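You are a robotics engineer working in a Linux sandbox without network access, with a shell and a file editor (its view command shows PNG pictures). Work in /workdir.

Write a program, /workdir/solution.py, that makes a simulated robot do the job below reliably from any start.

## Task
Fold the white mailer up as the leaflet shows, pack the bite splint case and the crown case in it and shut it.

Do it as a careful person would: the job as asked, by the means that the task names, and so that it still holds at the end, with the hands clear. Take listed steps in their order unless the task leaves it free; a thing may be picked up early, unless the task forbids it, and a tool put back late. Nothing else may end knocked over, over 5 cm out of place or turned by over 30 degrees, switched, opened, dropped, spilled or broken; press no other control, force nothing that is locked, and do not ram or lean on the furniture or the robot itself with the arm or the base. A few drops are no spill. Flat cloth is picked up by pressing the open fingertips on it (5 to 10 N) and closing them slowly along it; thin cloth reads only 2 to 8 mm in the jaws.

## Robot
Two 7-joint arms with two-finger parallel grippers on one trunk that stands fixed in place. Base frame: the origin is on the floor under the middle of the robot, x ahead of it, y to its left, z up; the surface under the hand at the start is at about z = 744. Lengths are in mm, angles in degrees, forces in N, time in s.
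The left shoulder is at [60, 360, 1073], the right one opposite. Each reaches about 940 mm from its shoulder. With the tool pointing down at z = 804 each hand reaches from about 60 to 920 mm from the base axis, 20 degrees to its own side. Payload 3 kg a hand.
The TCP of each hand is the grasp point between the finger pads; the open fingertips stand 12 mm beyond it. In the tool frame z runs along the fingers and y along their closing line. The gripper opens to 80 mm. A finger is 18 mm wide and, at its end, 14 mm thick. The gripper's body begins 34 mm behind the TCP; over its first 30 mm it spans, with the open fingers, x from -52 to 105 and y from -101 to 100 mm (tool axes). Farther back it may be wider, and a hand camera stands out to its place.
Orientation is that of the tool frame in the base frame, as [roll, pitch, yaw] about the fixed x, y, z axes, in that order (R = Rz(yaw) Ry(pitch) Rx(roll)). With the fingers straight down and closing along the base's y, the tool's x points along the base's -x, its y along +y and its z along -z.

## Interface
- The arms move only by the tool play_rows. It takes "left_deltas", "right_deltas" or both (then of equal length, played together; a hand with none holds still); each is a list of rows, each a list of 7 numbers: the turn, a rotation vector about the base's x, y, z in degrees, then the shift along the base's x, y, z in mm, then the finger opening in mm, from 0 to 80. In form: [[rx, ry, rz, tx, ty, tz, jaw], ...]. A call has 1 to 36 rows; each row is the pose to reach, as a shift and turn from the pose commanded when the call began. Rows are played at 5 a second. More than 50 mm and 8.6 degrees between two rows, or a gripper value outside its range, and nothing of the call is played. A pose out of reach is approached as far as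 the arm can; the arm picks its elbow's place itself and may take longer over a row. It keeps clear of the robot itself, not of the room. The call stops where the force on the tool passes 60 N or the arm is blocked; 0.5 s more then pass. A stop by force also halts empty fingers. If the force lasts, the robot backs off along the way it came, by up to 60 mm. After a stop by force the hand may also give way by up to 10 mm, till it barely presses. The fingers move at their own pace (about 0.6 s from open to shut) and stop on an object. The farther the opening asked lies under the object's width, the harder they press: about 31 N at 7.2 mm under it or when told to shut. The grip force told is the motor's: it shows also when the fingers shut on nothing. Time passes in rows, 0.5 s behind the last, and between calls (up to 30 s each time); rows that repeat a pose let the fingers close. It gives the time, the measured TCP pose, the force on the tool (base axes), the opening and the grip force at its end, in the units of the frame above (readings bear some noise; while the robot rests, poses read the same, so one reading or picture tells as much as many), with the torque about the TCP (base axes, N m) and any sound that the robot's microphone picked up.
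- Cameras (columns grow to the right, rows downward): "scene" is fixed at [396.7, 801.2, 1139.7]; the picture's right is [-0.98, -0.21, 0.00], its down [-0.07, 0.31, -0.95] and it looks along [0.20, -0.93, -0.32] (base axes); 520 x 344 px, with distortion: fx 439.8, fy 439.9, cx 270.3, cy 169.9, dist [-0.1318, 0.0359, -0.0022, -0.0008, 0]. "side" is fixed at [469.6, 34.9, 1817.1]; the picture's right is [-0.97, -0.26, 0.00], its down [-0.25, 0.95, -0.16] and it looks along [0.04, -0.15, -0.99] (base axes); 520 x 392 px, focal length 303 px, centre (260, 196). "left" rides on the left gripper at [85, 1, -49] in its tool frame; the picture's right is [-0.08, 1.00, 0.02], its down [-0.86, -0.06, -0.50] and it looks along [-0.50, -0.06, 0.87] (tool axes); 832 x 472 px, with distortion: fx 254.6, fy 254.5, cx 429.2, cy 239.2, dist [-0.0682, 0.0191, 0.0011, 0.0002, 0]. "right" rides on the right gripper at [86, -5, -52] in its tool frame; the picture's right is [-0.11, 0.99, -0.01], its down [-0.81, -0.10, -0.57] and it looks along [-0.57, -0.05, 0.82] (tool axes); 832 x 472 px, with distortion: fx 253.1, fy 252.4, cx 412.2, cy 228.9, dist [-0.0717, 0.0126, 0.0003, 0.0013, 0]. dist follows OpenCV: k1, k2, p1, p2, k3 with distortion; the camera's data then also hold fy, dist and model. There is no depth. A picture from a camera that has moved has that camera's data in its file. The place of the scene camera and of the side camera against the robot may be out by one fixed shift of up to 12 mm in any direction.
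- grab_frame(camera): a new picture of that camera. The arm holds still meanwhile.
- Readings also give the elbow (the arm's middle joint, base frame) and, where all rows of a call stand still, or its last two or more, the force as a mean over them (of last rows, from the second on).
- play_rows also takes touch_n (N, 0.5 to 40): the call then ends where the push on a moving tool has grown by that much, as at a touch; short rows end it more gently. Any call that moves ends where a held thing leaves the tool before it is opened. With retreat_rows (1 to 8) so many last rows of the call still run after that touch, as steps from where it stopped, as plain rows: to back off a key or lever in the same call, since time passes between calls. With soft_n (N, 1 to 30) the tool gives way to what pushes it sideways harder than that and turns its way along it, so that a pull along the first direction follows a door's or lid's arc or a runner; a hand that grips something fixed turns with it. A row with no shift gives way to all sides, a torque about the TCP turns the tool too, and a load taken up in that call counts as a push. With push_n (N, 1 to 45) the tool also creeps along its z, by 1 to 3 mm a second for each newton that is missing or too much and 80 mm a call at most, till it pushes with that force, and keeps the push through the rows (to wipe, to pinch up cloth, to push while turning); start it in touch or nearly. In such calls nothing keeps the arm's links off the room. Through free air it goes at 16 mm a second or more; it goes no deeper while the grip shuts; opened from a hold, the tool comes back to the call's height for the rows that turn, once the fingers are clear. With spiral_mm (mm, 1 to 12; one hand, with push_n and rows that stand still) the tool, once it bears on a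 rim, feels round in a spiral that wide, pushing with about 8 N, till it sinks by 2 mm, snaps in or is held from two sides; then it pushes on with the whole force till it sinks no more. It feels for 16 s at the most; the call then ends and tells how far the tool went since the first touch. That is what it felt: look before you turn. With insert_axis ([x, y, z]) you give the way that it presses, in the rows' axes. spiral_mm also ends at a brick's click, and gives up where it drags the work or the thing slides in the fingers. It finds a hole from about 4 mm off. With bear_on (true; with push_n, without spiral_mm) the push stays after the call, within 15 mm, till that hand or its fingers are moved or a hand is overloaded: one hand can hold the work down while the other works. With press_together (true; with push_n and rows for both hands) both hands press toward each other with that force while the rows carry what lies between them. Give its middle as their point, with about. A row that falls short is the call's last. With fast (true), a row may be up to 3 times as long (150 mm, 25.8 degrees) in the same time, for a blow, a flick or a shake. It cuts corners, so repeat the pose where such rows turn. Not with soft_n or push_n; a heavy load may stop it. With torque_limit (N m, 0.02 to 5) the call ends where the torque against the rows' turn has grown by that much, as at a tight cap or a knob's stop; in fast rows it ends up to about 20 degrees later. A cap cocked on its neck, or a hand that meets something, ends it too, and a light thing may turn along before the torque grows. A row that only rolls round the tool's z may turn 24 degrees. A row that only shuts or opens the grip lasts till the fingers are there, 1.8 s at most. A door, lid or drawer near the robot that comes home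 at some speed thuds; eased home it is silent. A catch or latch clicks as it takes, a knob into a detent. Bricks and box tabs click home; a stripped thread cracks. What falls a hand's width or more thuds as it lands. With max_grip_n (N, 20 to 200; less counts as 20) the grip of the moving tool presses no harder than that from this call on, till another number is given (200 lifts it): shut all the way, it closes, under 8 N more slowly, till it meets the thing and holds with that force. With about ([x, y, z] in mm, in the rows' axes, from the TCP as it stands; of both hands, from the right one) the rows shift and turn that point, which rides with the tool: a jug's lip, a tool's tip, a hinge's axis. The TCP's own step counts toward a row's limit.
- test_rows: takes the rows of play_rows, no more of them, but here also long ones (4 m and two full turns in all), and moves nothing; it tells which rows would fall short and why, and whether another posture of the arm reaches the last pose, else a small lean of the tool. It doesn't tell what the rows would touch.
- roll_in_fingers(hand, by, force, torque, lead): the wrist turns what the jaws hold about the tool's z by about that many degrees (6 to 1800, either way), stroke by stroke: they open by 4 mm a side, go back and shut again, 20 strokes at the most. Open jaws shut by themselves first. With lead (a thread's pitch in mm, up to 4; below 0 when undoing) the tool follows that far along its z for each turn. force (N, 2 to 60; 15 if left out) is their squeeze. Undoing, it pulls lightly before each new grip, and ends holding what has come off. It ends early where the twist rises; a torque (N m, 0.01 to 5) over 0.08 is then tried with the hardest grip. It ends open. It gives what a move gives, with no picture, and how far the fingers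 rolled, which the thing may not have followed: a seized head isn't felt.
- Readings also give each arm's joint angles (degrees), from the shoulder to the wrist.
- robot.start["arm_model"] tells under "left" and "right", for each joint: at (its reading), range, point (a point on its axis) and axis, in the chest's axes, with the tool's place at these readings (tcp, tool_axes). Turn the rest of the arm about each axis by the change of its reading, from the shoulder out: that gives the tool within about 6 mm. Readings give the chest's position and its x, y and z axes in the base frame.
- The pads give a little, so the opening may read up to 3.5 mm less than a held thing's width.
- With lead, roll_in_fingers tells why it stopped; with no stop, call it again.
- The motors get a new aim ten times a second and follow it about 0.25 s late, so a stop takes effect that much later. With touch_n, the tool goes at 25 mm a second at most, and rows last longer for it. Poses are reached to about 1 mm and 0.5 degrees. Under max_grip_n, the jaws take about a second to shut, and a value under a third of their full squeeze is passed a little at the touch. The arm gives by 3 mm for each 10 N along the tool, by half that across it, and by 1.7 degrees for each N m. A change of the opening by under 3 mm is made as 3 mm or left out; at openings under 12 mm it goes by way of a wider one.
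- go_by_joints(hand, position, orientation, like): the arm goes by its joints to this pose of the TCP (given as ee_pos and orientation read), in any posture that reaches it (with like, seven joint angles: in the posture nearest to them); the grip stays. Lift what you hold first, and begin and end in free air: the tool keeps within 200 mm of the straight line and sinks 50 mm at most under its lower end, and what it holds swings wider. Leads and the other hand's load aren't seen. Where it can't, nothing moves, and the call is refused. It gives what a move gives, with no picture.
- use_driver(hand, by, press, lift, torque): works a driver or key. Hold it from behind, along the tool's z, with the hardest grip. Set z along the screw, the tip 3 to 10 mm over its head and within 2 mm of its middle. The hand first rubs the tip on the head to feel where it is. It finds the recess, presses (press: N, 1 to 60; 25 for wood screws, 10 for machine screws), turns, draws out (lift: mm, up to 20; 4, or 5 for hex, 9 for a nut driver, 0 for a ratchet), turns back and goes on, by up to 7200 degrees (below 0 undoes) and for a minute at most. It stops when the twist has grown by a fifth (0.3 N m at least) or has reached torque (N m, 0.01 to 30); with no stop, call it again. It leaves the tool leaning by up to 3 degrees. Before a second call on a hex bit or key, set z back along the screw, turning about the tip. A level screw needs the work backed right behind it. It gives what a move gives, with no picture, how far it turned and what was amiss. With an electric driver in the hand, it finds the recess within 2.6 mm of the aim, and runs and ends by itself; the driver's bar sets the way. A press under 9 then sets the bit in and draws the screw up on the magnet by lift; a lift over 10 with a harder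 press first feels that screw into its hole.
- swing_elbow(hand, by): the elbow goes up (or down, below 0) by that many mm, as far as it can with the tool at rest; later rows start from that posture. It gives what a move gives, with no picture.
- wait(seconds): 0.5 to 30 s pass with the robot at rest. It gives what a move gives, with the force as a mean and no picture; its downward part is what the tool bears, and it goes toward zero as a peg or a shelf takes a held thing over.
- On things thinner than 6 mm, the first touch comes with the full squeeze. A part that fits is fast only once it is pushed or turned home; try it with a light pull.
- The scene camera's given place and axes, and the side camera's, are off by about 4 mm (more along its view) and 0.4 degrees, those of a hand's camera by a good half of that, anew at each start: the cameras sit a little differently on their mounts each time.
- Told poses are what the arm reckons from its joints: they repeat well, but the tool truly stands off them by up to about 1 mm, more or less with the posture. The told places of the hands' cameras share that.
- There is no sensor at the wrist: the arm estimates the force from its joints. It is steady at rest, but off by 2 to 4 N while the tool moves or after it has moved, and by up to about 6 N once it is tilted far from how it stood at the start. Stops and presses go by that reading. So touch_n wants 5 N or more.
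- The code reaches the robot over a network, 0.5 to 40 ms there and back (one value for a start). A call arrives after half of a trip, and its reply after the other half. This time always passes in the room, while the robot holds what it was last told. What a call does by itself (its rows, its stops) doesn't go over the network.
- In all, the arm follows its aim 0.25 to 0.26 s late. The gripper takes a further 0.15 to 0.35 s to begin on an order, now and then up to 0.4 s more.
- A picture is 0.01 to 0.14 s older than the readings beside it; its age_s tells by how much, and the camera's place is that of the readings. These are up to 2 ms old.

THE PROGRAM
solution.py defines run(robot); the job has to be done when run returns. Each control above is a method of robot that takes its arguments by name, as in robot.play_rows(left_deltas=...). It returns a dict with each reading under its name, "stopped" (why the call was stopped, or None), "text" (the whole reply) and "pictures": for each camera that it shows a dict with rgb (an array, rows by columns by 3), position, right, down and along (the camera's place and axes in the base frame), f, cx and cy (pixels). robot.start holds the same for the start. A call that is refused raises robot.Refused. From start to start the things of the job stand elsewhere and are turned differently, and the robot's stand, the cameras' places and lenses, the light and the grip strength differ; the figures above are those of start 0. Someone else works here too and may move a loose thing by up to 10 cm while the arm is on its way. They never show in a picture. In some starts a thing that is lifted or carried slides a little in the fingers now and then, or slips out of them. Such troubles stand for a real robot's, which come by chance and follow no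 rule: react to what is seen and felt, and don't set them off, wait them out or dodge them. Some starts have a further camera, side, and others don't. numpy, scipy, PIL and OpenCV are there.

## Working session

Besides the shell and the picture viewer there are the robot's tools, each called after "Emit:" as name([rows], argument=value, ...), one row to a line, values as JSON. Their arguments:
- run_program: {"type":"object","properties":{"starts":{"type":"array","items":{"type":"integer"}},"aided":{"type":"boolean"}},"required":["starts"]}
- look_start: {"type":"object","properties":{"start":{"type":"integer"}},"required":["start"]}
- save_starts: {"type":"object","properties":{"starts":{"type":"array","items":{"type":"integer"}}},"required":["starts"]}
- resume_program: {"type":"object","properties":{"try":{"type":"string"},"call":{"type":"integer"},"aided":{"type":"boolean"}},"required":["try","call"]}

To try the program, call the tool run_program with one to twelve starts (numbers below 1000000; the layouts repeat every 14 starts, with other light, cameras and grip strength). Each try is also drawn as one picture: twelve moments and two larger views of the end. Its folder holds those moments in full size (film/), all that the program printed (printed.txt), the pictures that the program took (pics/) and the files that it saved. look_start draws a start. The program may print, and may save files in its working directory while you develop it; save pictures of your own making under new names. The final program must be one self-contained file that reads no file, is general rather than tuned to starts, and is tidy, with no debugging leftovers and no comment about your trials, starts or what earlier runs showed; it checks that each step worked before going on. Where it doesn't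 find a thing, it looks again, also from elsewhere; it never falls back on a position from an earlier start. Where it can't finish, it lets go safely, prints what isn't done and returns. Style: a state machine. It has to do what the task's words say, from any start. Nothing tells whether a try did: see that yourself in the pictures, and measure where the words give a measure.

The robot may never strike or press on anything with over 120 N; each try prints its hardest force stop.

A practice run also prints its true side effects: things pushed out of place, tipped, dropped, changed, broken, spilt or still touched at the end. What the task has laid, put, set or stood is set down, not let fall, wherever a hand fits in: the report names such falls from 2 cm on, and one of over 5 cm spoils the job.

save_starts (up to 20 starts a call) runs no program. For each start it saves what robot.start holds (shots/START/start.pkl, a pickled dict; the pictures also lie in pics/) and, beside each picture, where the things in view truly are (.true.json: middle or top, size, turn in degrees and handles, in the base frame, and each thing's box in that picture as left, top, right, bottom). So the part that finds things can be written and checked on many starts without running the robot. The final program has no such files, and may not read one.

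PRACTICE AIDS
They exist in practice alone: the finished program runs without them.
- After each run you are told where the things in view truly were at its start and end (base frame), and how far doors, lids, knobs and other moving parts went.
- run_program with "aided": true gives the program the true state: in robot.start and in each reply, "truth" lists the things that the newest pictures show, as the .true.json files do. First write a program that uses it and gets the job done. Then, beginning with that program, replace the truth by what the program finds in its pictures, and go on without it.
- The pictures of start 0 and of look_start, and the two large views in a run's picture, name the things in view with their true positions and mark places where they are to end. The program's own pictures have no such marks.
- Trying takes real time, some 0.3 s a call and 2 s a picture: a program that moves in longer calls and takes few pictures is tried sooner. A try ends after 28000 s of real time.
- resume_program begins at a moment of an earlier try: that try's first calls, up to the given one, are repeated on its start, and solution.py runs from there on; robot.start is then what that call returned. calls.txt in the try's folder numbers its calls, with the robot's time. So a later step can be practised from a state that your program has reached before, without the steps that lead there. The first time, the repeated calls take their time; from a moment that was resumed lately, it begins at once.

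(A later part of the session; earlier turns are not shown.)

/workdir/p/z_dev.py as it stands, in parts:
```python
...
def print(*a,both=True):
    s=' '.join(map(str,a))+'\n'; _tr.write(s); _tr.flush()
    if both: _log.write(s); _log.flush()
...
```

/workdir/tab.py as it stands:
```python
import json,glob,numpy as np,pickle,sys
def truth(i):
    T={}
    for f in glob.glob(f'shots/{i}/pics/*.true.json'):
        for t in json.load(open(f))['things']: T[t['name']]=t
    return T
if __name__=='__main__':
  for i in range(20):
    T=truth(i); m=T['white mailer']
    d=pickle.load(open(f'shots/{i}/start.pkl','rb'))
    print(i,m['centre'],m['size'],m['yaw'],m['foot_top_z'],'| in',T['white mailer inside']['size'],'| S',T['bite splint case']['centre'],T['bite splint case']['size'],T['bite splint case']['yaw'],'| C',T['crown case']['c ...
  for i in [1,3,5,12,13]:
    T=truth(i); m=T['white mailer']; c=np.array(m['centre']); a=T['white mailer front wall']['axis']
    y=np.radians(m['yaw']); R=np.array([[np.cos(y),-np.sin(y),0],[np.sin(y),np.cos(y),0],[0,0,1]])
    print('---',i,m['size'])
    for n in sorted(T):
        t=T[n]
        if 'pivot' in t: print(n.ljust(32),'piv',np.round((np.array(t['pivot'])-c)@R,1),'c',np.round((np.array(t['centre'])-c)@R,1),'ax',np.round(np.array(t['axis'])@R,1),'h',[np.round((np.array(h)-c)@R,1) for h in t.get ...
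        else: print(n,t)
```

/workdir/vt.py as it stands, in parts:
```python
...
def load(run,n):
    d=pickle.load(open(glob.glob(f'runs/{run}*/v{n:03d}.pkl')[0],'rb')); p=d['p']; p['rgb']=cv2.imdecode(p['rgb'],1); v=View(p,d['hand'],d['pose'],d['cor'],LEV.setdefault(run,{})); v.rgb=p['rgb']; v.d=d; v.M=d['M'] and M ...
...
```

```bash
cd /workdir && cat p/d_plan.py
```

```text
# ---------------------------------------------------------------- making room on the table

SHOULDERS = {"left": np.array([60, 360, 0]), "right": np.array([60, -360, 0])}
REACH = 785  # level distance from the shoulder, with the fingers straight down at the table
WORK_X, WORK_YAW = 590, -90  # the blank is folded here, with its front wall toward the robot
PULL = 40  # the mailer is drawn this much nearer once its front wall is up
PIVOT = np.array([0, 50, 0])  # the blank needs the least room when it turns about this point
NOTCH = np.array([136, 57, 0])  # the inside corner between an ear and a side flap


def stretch(hand, points):
    return np.linalg.norm((points - SHOULDERS[hand])[..., :2], axis=-1)


def nearer_hand(point):
    return min(HANDS, key=lambda hand: stretch(hand, point))


def route(mailer, goal, turning_y):
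    """The blank's poses on its way: it slides to where it has room, turns, and slides into place."""
    swing = wrap(goal.yaw - mailer.yaw)
    start, end = mailer.to_base(PIVOT), goal.to_base(PIVOT)
    stations = np.array([[start[0], start[1], 0], [end[0] - abs(swing) / 3, turning_y, 0],
                         [end[0], turning_y, swing], [end[0], end[1], swing]])
    poses = [mailer]
    for a, b in zip(stations, stations[1:]):
        for x, y, angle in np.linspace(a, b, 1 + int(np.ceil(np.linalg.norm((b - a) * [1, 1, 3]) / 12)))[1:]:
            yaw = mailer.yaw + angle
            poses.append(Mailer([x, y, start[2]] - turn(Z, yaw) @ PIVOT, yaw))
    return poses


def arrived(poses):
    return np.abs(poses[-1].to_base(BLANK) - poses[0].to_base(BLANK)).max() < 14


def best_stroke(poses):
    """The blank is moved between two fingertips in opposite notches.

    Gives the right hand's notch that gets farthest along the poses, and how many of them it covers.
    """
    strokes = []
    for signs in product((1, -1), (1, -1), (0,)):
        notch = NOTCH * signs
        right, left = (np.array([pose.to_base(s * 1.12 * notch) for pose in poses]) for s in (1, -1))
        slack = np.min([REACH - stretch("right", right), REACH - stretch("left", left),
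                        3 * (86 - np.abs(wrap(bearing((left - right).T) - 90)))], axis=0)
        count = int(np.cumprod(slack > 0).sum())
        strokes.append((count, slack[:max(count, 1)].min(), notch))
    count, _, notch = max(strokes, key=lambda stroke: stroke[:2])
    return notch, count


def stroke_count(poses):
    count = best_stroke(poses)[1]
    if count == len(poses):
        return 1
    return 1 + stroke_count(poses[count - 1:]) if count > 1 else np.inf


def in_the_way(points, radius, poses):
    """Whether a thing of that radius at these points would meet the blank, the box or a hand."""
    goal = poses[-1]
    low_hands = goal.to_base([(x, y, 0) for x in (-345, 345) for y in (-PULL - 30, -PULL + 22)])
    blocked = outside_by(points, low_hands) < radius
    blocked |= np.linalg.norm((points - goal.to_base(-PULL * Y))[..., :2], axis=-1) < 270
    for pose in poses[::-2]:
        blocked |= outside_by(points, pose.to_base(BLANK)) < radius + (18 if pose is goal else 8)
    return blocked


def parking_places(cases, poses, table):
    """New places for the cases that are in the way or hard to reach; None if there are none."""
    places, others = {}, [case.place for case in cases.values()]
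    for name, case in cases.items():
        hand, radius = nearer_hand(case.place), np.hypot(case.length, case.width) / 2 - 3
        if stretch(hand, case.place) < REACH and not in_the_way(case.place, radius, poses):
            continue
        spots = table.cells[::2, ::2].reshape(-1, 3)
        spots = spots[(stretch(hand, spots) < np.minimum(REACH - 15, stretch(OTHER[hand], spots) + 100))]
        spots = spots[(table.margin(spots) > radius + 12) & (table.room(spots) > 85)]
        spots = spots[~in_the_way(spots, radius + 10, poses)]
        for other in others:
            if other is not case.place:
                spots = spots[np.linalg.norm(spots - other, axis=1) > 130]
        if not len(spots):
            return None
        ease = np.minimum(table.margin(spots), radius + 50) - 0.3 * np.linalg.norm(spots - case.place, axis=1)
        places[name] = spots[ease.argmax()]
        others.append(places[name])
    return places


Plan = namedtuple("Plan", "cost poses parking")


def plan_layout(mailer, cases, table):
    """Where to fold the mailer, by which way it gets there, and which cases have to move first."""
    supported = [(s * x, y, 0) for s in (-1, 1) for x, y in ((80, -PULL - 50), (235, -PULL), (235, 0))]
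    plans = []
    for x, y in product((0, 20, 40), range(-150, 151, 30)):
        goal = Mailer([WORK_X + x, y, mailer.origin[2]], WORK_YAW)
        overhang = max(0, 8 - table.margin(goal.to_base(supported)).min())
        for turning_y in np.linspace(y, mailer.to_base(PIVOT)[1], 3):
            poses = route(mailer, goal, turning_y)
            rooms = [table.room(pose.to_base(BLANK)).min() for pose in poses]
            cost = 2 * x + abs(y) + 10 * overhang + 20 * (min(rooms[0], 16) - min(*rooms, 16))
            cost += 0.02 * abs(turning_y - y) + 50 * min(stroke_count(poses), 50) * (not arrived(poses))
            if all(cost < plan.cost for plan in plans):
                parking = parking_places(cases, poses, table)
                if parking is not None:
                    plans.append(Plan(cost + 40 * len(parking), poses, parking))
    if not plans:
        raise Trouble("there is no room on the table to fold the mailer")
    return min(plans, key=lambda plan: plan.cost)
```

```bash
cd /workdir && cat > /tmp/t.py <<'E'
import pickle,glob,sys
for f in sorted(glob.glob('runs/087_start111/v*.pkl')):
    d=pickle.load(open(f,'rb'))
    tr=d.get('truth') if isinstance(d,dict) else None
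    if tr is None:
        print(f,type(d), list(d.keys()) if isinstance(d,dict) else len(d)); break
    for t in tr:
        if 'splint' in t.get('name',''):
            print(f[-8:], {k:v for k,v in t.items() if k in('middle','top','turn','tilt','position')})
E
python /tmp/t.py | cut -c1-160 | head -90; cat vt.py | head -40
```

```text
import pickle,time,sys,glob
exec(''.join(open(f).read() for f in sorted(glob.glob('p/[a-f]_*.py'))))
from tab import truth
np.set_printoptions(precision=1,suppress=True,linewidth=200)
def startviews(i):
    d=pickle.load(open(f'shots/{i}/start.pkl','rb')); cor={h:np.zeros(7) for h in HANDS}
    V=[View(d['pictures'][h],h,(np.array(d[h+'_ee_pos']),Rotation.from_euler('xyz',d[h+'_orientation'],degrees=True).as_matrix()),cor,{}) for h in HANDS]
    for v in V: v.rgb=np.asarray(d['pictures'][v.hand]['rgb'])
    return V
import geo; LEV={}
def load(run,n):
    d=pickle.load(open(glob.glob(f'runs/{run}*/v{n:03d}.pkl')[0],'rb')); p=d['p']; p['rgb']=cv2.imdecode(p['rgb'],1); v=View(p,d['hand'],d['pose'],d['cor'],LEV.setdefault(run,{})); v.rgb=p['rgb']; v.d=d; v.M=d['M'] and Mailer(*d['M']); return v
def show(ims,cols=2,sc=.7): geo.save([cv2.resize(x,(int(832*sc),int(472*sc)),interpolation=cv2.INTER_AREA) for x in ims],cols,'v/a.png')
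def trueM(v):
    T=v.d['truth']; m=T['white mailer']; A=dict(v.M.angles)
    for k in PANELS:
        n='white mailer '+k.replace('wing','lid wing')
        if n in v.d['fresh']: A[k]=T[n]['now']
    return Mailer(np.array(m['centre'],float)-[0,0,1.5],m['yaw'],A)
def draw(v,M,panels=None,z=2,box=None,reach=6):
    c=v.project(M.to_base([0,0,50])); im=cv2.resize(v.rgb,None,fx=z,fy=z,interpolation=cv2.INTER_CUBIC)
    P=lambda q: tuple(np.int32((q+.5)*z).tolist())
    for pn,(*_,co) in PANELS.items():
        for q in v.project(M.to_base(M.rims([pn],6))): cv2.circle(im,P(q),1,(0,0,255),-1)
    if panels:
        for q in match_edges(M,v,panels,reach)[1]: cv2.circle(im,P(q),2,(255,0,0),-1)
    x0=int(np.clip(c[0]*z-416,0,832*z-832)); y0=int(np.clip(c[1]*z-236,0,472*z-472)); return im[y0:y0+472,x0:x0+832]Traceback (most recent call last):
  File "/tmp/t.py", line 8, in <module>
    if 'splint' in t.get('name',''):
                   ^^^^^
AttributeError: 'str' object has no attribute 'get'
```

```bash
cd /workdir && ./ts 0 62 087_start111 | cut -c1-200
```

```text
== survey call 0 t0
case bite  err -2.9,1.2 y-0 6.6,4.4
case crown err -4.7,3.9 y-0 -0.5,-3.6
== arrange call 6 t6
plan 230 590,-90,737 from 663,-260,737 132 @-4.3,-1.8,-2.5 y0.1 {'bite ': '776,176'}
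7 park:893 |r 48.8,310.0,366.9 F 2,-2,2 w80.0 |  @-4.3,-1.8,-2.5 y0.1
8 pick:866 |l 217.9,-240.5,178.8 F 1,-1,-1 w80.0 |  @-4.3,-1.8,-2.5 y0.1
case bite  err -3.1,-2.0 y0 2.3,2.7
10 pick:866 |l 215.8,-238.3,104.2 F 0,-1,0 w80.0 |  @-4.3,-1.8,-2.5 y0.1
case bite  err -3.1,-2.0 y-1 1.2,1.8
12 pick:866 |l 216.0,-238.2,43.7 F -0,0,-0 w80.0 |  @-4.3,-1.8,-2.5 y0.1
case bite  err -3.3,-2.2 y-0 -0.1,0.5
14 pick:875 |l 215.7,-238.2,31.1 F 1,-1,-1 w80.0 |  @-4.3,-1.8,-2.5 y0.1
15 pick:876 |l 215.7,-237.9,8.7 F -0,-1,-1 w80.0 |  @-4.3,-1.8,-2.5 y0.1
16 pick:878 |l 215.7,-237.8,8.6 F -0,-1,-1 w51.8 |  @-4.3,-1.8,-2.5 y0.1
17 pick:882 |l 216.4,-237.9,36.7 F 1,-1,-3 w51.8 |  @-4.3,-1.8,-2.5 y0.1
18 park:896 |l 249.4,-374.6,36.5 F 0,0,-1 w51.8 |  @-4.3,-1.8,-2.5 y0.1
19 park:897 |l 249.1,-375.1,8.6 F -0,-1,0 w51.8 |  @-4.3,-1.8,-2.5 y0.1
20 release:889 |l 249.2,-375.2,8.6 F 0,-0,1 w67.8 |  @-4.3,-1.8,-2.5 y0.1
21 park:899 |l 249.4,-375.3,178.7 F 1,-2,-3 w67.8 |  @-4.3,-1.8,-2.5 y0.1
== survey call 21 t37
22 overviews:777 |l 419.7,-265.1,367.2 F 1,-1,-2 w67.8 |r 77.4,41.4,367.0 F 1,-2,1 w80.0 |  @-4.3,-1.8,-2.5 y0.1
25 overviews:777 |l 540.6,-131.1,366.5 F -0,-1,-2 w67.8 |r 198.2,175.9,366.7 F 1,-1,0 w80.0 |  @-4.3,-1.8,-2.5 y0.1
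case bite  err -3.0,0.5 y-2 4.3,5.1
case crown err -4.5,3.6 y1 -0.5,-3.4
== arrange call 27 t41
plan 190 590,-90,737 from 663,-260,737 132 @-4.3,-1.8,-2.5 y0.1 {}
28 drag:922 |l 162.6,-89.4,160.3 F 0,-1,-0 w0.0 |r -168.1,84.2,159.8 F 1,0,2 w0.0 |  @-4.3,-1.8,-2.5 y0.1
31 drag:926 |l 163.3,-88.8,26.3 F -0,-1,-2 w0.0 |r -167.8,83.9,25.6 F 1,0,2 w0.0 |  @-4.3,-1.8,-2.5 y0.1
32 drag:927 |l 162.8,-89.4,8.9 F 1,-1,-1 w0.0 |r -167.6,84.3,9.2 F 2,-0,2 w0.0 |  @-4.3,-1.8,-2.5 y0.1
NOTE 33 drag:927 stopped in row 11 (left hand): the force on the tool changed by as much as was asked
33 drag:927 |l 163.1,-89.3,-1.9 F 1,-1,-1 w0.0 |r -167.8,84.0,-2.1 F 1,0,2 w0.0 |  @-4.3,-1.8,-2.5 y0.1
34 drag:931 |l 146.3,-72.6,-1.3 F 2,-3,-0 w0.0 |r -152.0,67.6,-1.0 F -2,1,2 w0.0 |  @-0.6,-3.7,-2.5 y0.1
35 drag:932 |l 333.6,-0.9,-0.6 F 6,1,-1 w0.0 |r 75.0,-205.4,-0.9 F -3,-4,2 w0.0 |  @205.8,-101.4,-1.5 y64.1
36 drag:933 |l 342.4,0.6,28.3 F 0,0,-3 w0.0 |r 65.3,-207.6,28.3 F 0,-1,1 w0.0 |  @205.2,-102.2,-2.5 y64.1
37 drag:934 |l 343.1,1.0,198.8 F -0,-2,-2 w0.0 |r 65.7,-207.8,198.3 F 2,-1,2 w0.0 |  @205.2,-102.2,-2.5 y64.1
== survey call 37 t75
38 overviews:777 |l 420.1,-264.8,366.7 F 0,-1,0 w0.0 |r 77.8,41.5,367.1 F 2,-2,1 w0.0 |  @205.2,-102.2,-2.5 y64.1
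41 overviews:777 |l 540.0,-130.7,366.6 F 2,-1,-2 w0.0 |r 197.2,175.9,366.5 F 2,-1,2 w0.0 |  @205.2,-102.2,-2.5 y64.1
case bite  err -2.3,0.6 y-1 4.5,4.6
case crown err -4.0,2.5 y0 -0.2,-3.3
== arrange call 43 t81
plan 110 590,-60,735 from 598,-37,735 -165 @-3.1,3.0,-0.6 y0.5 {}
44 drag:922 |l -167.8,-83.3,159.2 F -1,-1,-1 w0.0 |r 163.3,88.7,159.9 F -0,0,1 w0.0 |  @-3.1,3.0,-0.6 y0.5
47 drag:926 |l -168.3,-83.7,26.8 F -1,-2,-1 w0.0 |r 163.0,88.9,26.1 F -1,1,2 w0.0 |  @-3.1,3.0,-0.6 y0.5
48 drag:927 |l -168.0,-83.9,8.7 F -1,-1,-2 w0.0 |r 162.8,89.5,9.1 F -0,0,1 w0.0 |  @-3.1,3.0,-0.6 y0.5
NOTE 49 drag:927 stopped in row 8 (left hand): the force on the tool changed by as much as was asked
49 drag:927 |l -168.2,-83.7,-0.3 F 1,0,-1 w0.0 |r 162.8,89.6,0.2 F -0,-2,1 w0.0 |  @-3.1,3.0,-0.6 y0.5
50 drag:931 |l -151.7,-67.4,1.2 F -3,-4,-1 w0.0 |r 146.8,71.3,0.3 F 3,3,3 w0.0 |  @-0.3,2.2,-0.6 y-1.5
NOTE 51 drag:932 stopped in row 14 (right hand): the force on the tool passed its limit at 60 N
51 drag:932 |l -77.9,-141.1,0.5 F -1,-1,-2 w0.0 |r 92.7,141.2,0.6 F -1,-2,0 w0.0 |  @11.0,-1.9,-0.6 y33.5
52 drag:932 |l 37.2,-143.6,0.6 F -0,-3,-2 w0.0 |r -16.7,180.7,0.2 F -1,3,2 w0.2 |  @13.7,19.1,-0.6 y73.5
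53 drag:933 |l 42.3,-152.1,30.2 F -0,-0,-2 w0.0 |r -21.8,188.5,29.4 F -2,-0,1 w0.0 |  @13.7,19.1,-0.6 y74.5
54 drag:934 |l 43.1,-152.1,200.0 F -0,-1,-2 w0.0 |r -21.2,188.6,199.3 F 1,0,-1 w0.0 |  @13.7,19.1,-0.6 y74.5
== survey call 54 t112
55 overviews:777 |l -53.9,-261.6,369.1 F -0,-1,-1 w0.0 |r 67.9,181.0,368.2 F -1,-1,2 w0.0 |  @13.7,19.1,-0.6 y74.5
58 overviews:777 |l 119.3,-309.7,368.6 F 1,1,-3 w0.0 |r 242.6,133.6,368.3 F -1,-1,-1 w0.0 |  @13.7,19.1,-0.6 y74.5
case bite  err -1.4,0.1 y-1 4.8,4.2
case crown err -3.9,2.3 y1 -0.4,-3.6
== arrange call 60 t117
plan 60 590,-60,735 from 587,-57,735 -91 @2.0,3.5,-0.3 y0.7 {}
== calibrate call 60 t117
```

View /workdir/runs/087_start111/film.png

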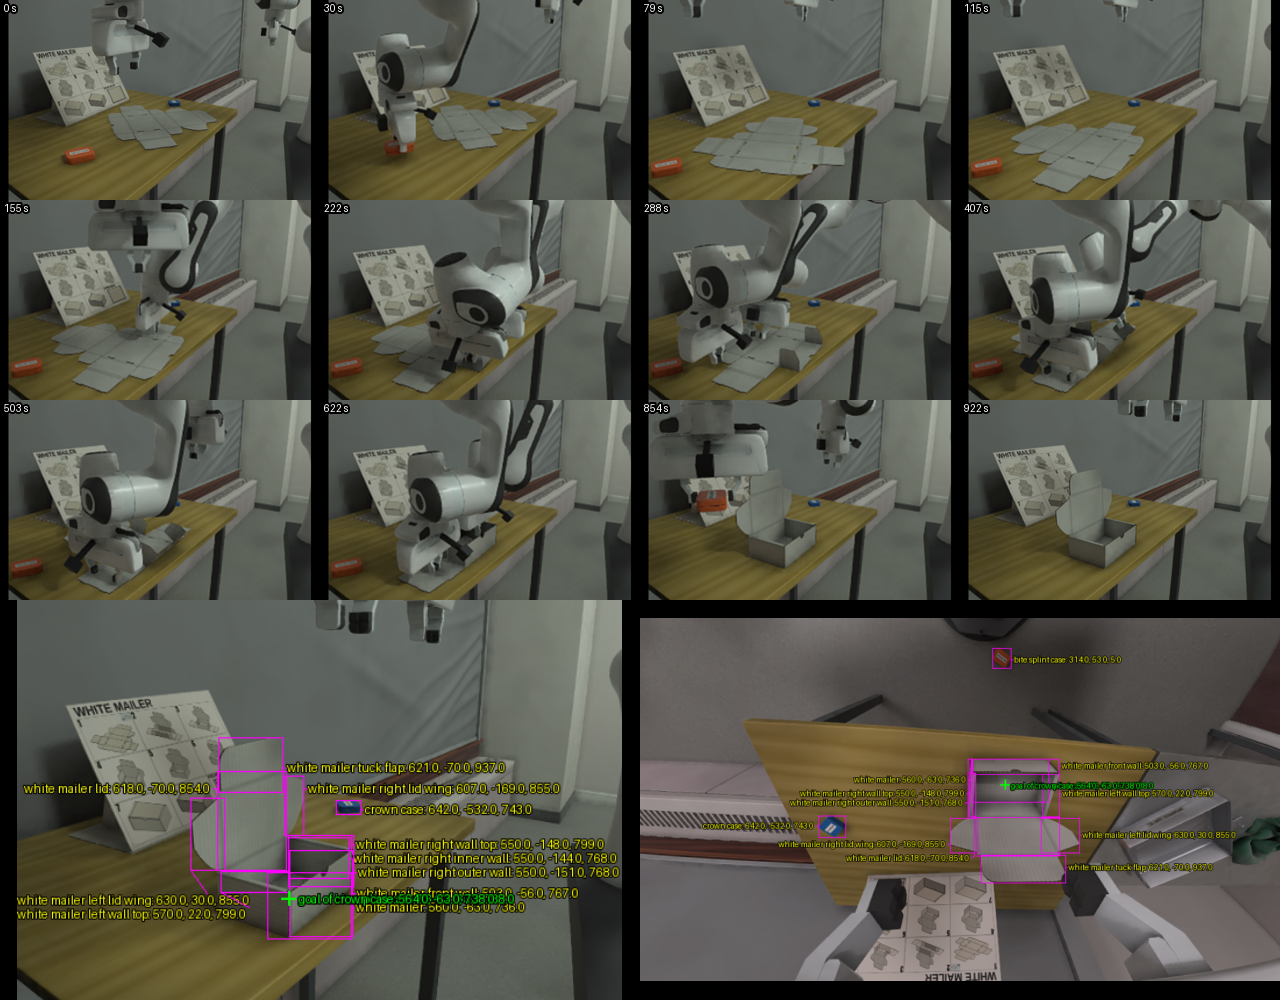

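```bash
cd /workdir && ./ts 319 380 087_start111 | cut -c1-170; ./ts 420 432 087_start111 | cut -c1-170
```

```text
look 322 moved 0.2,-0.1 -0.0 L 1685 @-0.3,0.5,-0.5 y-0.3 
323 stand_aside:1378 |l -269.2,-20.5,220.9 F -0,1,-3 w68.2 |  @-0.3,0.5,-0.5 y-0.3
324 look_inside:1254 |r 45.0,-10.1,130.1 F -1,-1,1 w80.0 |  @-0.3,0.5,-0.5 y-0.3
326 look_inside:1254 |r -45.2,-10.3,130.3 F -0,-1,2 w80.0 |  @-0.3,0.5,-0.5 y-0.3
328 look_inside:1256 |r -0.2,-10.1,130.4 F -1,-1,0 w80.0 |  @-0.3,0.5,-0.5 y-0.3
329 stand_aside:1378 |r 269.5,-21.0,220.0 F 0,1,2 w80.0 |  @-0.3,0.5,-0.5 y-0.3
case bite  err -2.7,-0.5 y-1 1.0,2.3
case crown err 2.2,4.2 y4 5.2,-3.9
330 stand_aside:1378 |r 269.9,-20.1,220.5 F 1,-1,1 w80.0 |  @-0.3,0.5,-0.5 y-0.3
331 put_in:1315 |l -271.0,-0.1,249.0 F -0,-1,-2 w68.2 |  @-0.3,0.5,-0.5 y-0.3
332 pick:866 |l -265.6,186.4,177.9 F -0,0,-3 w80.0 |  @-0.3,0.5,-0.5 y-0.3
case bite  err -0.4,-0.6 y0 0.8,2.4
334 pick:866 |l -266.4,188.9,103.0 F -1,0,-3 w80.0 |  @-0.3,0.5,-0.5 y-0.3
case bite  err -1.1,-0.5 y0 0.3,1.4
336 pick:866 |l -265.8,187.7,43.0 F -1,-0,-1 w80.0 |  @-0.3,0.5,-0.5 y-0.3
case bite  err -1.7,-1.1 y-0 -1.3,-0.3
338 pick:875 |l -265.6,187.9,31.0 F -1,-0,-2 w80.0 |  @-0.3,0.5,-0.5 y-0.3
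339 pick:876 |l -265.4,187.6,8.1 F -0,1,-2 w80.0 |  @-0.3,0.5,-0.5 y-0.3
340 pick:878 |l -265.4,187.6,8.2 F -0,1,-2 w51.8 |  @-0.3,0.5,-0.5 y-0.3
341 pick:882 |l -265.6,187.2,35.9 F -1,1,-3 w51.8 |  @-0.3,0.5,-0.5 y-0.3
342 put_in:1318 |l -25.4,-4.0,46.9 F 0,1,-2 w51.8 |  @-0.3,0.5,-0.5 y-0.3
343 put_in:1320 |l -25.4,-4.3,20.5 F 1,1,-2 w51.8 |  @-0.3,0.5,-0.5 y-0.3
344 release:889 |l -25.4,-4.3,20.3 F 1,1,-2 w55.8 |  @-0.3,0.5,-0.5 y-0.3
345 put_in:1324 |l -25.3,-3.8,89.7 F -1,-0,-3 w55.8 |  @-0.3,0.5,-0.5 y-0.3
346 put_in:1325 |l -151.6,-20.6,149.5 F 1,0,-3 w55.8 |  @-0.3,0.5,-0.5 y-0.3
== pack call 346 t785
look 349 moved 0.2,-0.0 0.0 L 1390 @-0.5,0.5,-0.5 y-0.3 
350 stand_aside:1378 |l -268.9,-20.1,220.5 F -1,0,-1 w55.8 |  @-0.5,0.5,-0.5 y-0.3
351 look_inside:1254 |r 45.6,-9.2,130.3 F -1,-2,2 w80.0 |  @-0.5,0.5,-0.5 y-0.3
353 look_inside:1254 |r -43.9,-9.1,130.0 F -1,-0,2 w80.0 |  @-0.5,0.5,-0.5 y-0.3
355 look_inside:1256 |r -0.4,-9.8,130.7 F -0,1,2 w80.0 |  @-0.5,0.5,-0.5 y-0.3
356 stand_aside:1378 |r 271.6,-19.5,220.3 F 0,-2,1 w80.0 |  @-0.5,0.5,-0.5 y-0.3
case bite  None
case crown err 1.9,3.2 y3 5.1,-2.7
357 overviews:777 |l -293.8,-13.4,369.2 F -1,0,-3 w55.8 |r 162.1,40.0,369.2 F 1,-1,1 w80.0 |  @-0.5,0.5,-0.5 y-0.3
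360 overviews:777 |l -273.0,-192.4,369.1 F -1,1,-2 w55.8 |r 183.0,-139.1,369.2 F -2,0,1 w80.0 |  @-0.5,0.5,-0.5 y-0.3
case bite  None
363 overviews:777 |l -462.6,-32.9,368.9 F -1,-0,-1 w55.8 |r 330.8,59.7,369.3 F 0,-1,0 w80.0 |  @-0.5,0.5,-0.5 y-0.3
366 overviews:777 |l -441.7,-212.1,368.7 F -1,1,-2 w55.8 |r 351.7,-119.2,369.1 F -0,0,1 w80.0 |  @-0.5,0.5,-0.5 y-0.3
case bite  None
369 overviews:777 |l -214.1,-4.2,369.5 F -2,1,-3 w55.8 |r 82.5,30.8,369.0 F 1,-1,1 w80.0 |  @-0.5,0.5,-0.5 y-0.3
372 overviews:777 |l -193.4,-183.0,368.8 F -2,-1,-1 w55.8 |r 104.0,-148.0,369.1 F -2,-0,1 w80.0 |  @-0.5,0.5,-0.5 y-0.3
case bite  None
pack: the bite splint case is not to be seen
== pack call 374 t812
look 377 moved -0.1,0.1 0.0 L 1415 @-0.4,0.4,-0.5 y-0.4 
378 stand_aside:1378 |l -270.0,-20.4,219.8 F -1,-1,-3 w55.8 |  @-0.4,0.4,-0.5 y-0.4
379 look_inside:1254 |r 45.0,-10.2,129.1 F 0,1,1 w80.0 |  @-0.4,0.4,-0.5 y-0.4
421 overviews:777 |l -462.7,-33.6,368.5 F -0,1,-2 w55.8 |r 331.3,59.8,370.2 F 0,-1,1 w80.0 |  @-0.7,0.5,-0.5 y-0.3
424 overviews:777 |l -441.6,-212.6,368.9 F 0,-0,-2 w55.8 |r 352.2,-118.8,369.7 F 1,1,1 w80.0 |  @-0.7,0.5,-0.5 y-0.3
case bite  None
NOTE 427 overviews:777 heard: thud, thud
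427 overviews:777 |l -213.8,-4.4,368.9 F -0,2,-1 w55.8 |r 82.9,30.7,369.6 F -3,1,1 w80.0 |  @-0.7,0.5,-0.5 y-0.3
430 overviews:777 |l -193.0,-183.7,368.6 F 2,0,-2 w55.8 |r 103.9,-147.6,369.6 F -1,1,2 w80.0 |  @-0.7,0.5,-0.5 y-0.3
case bite  None
pack: the bite splint case is not to be seen
== pack call 432 t867
```

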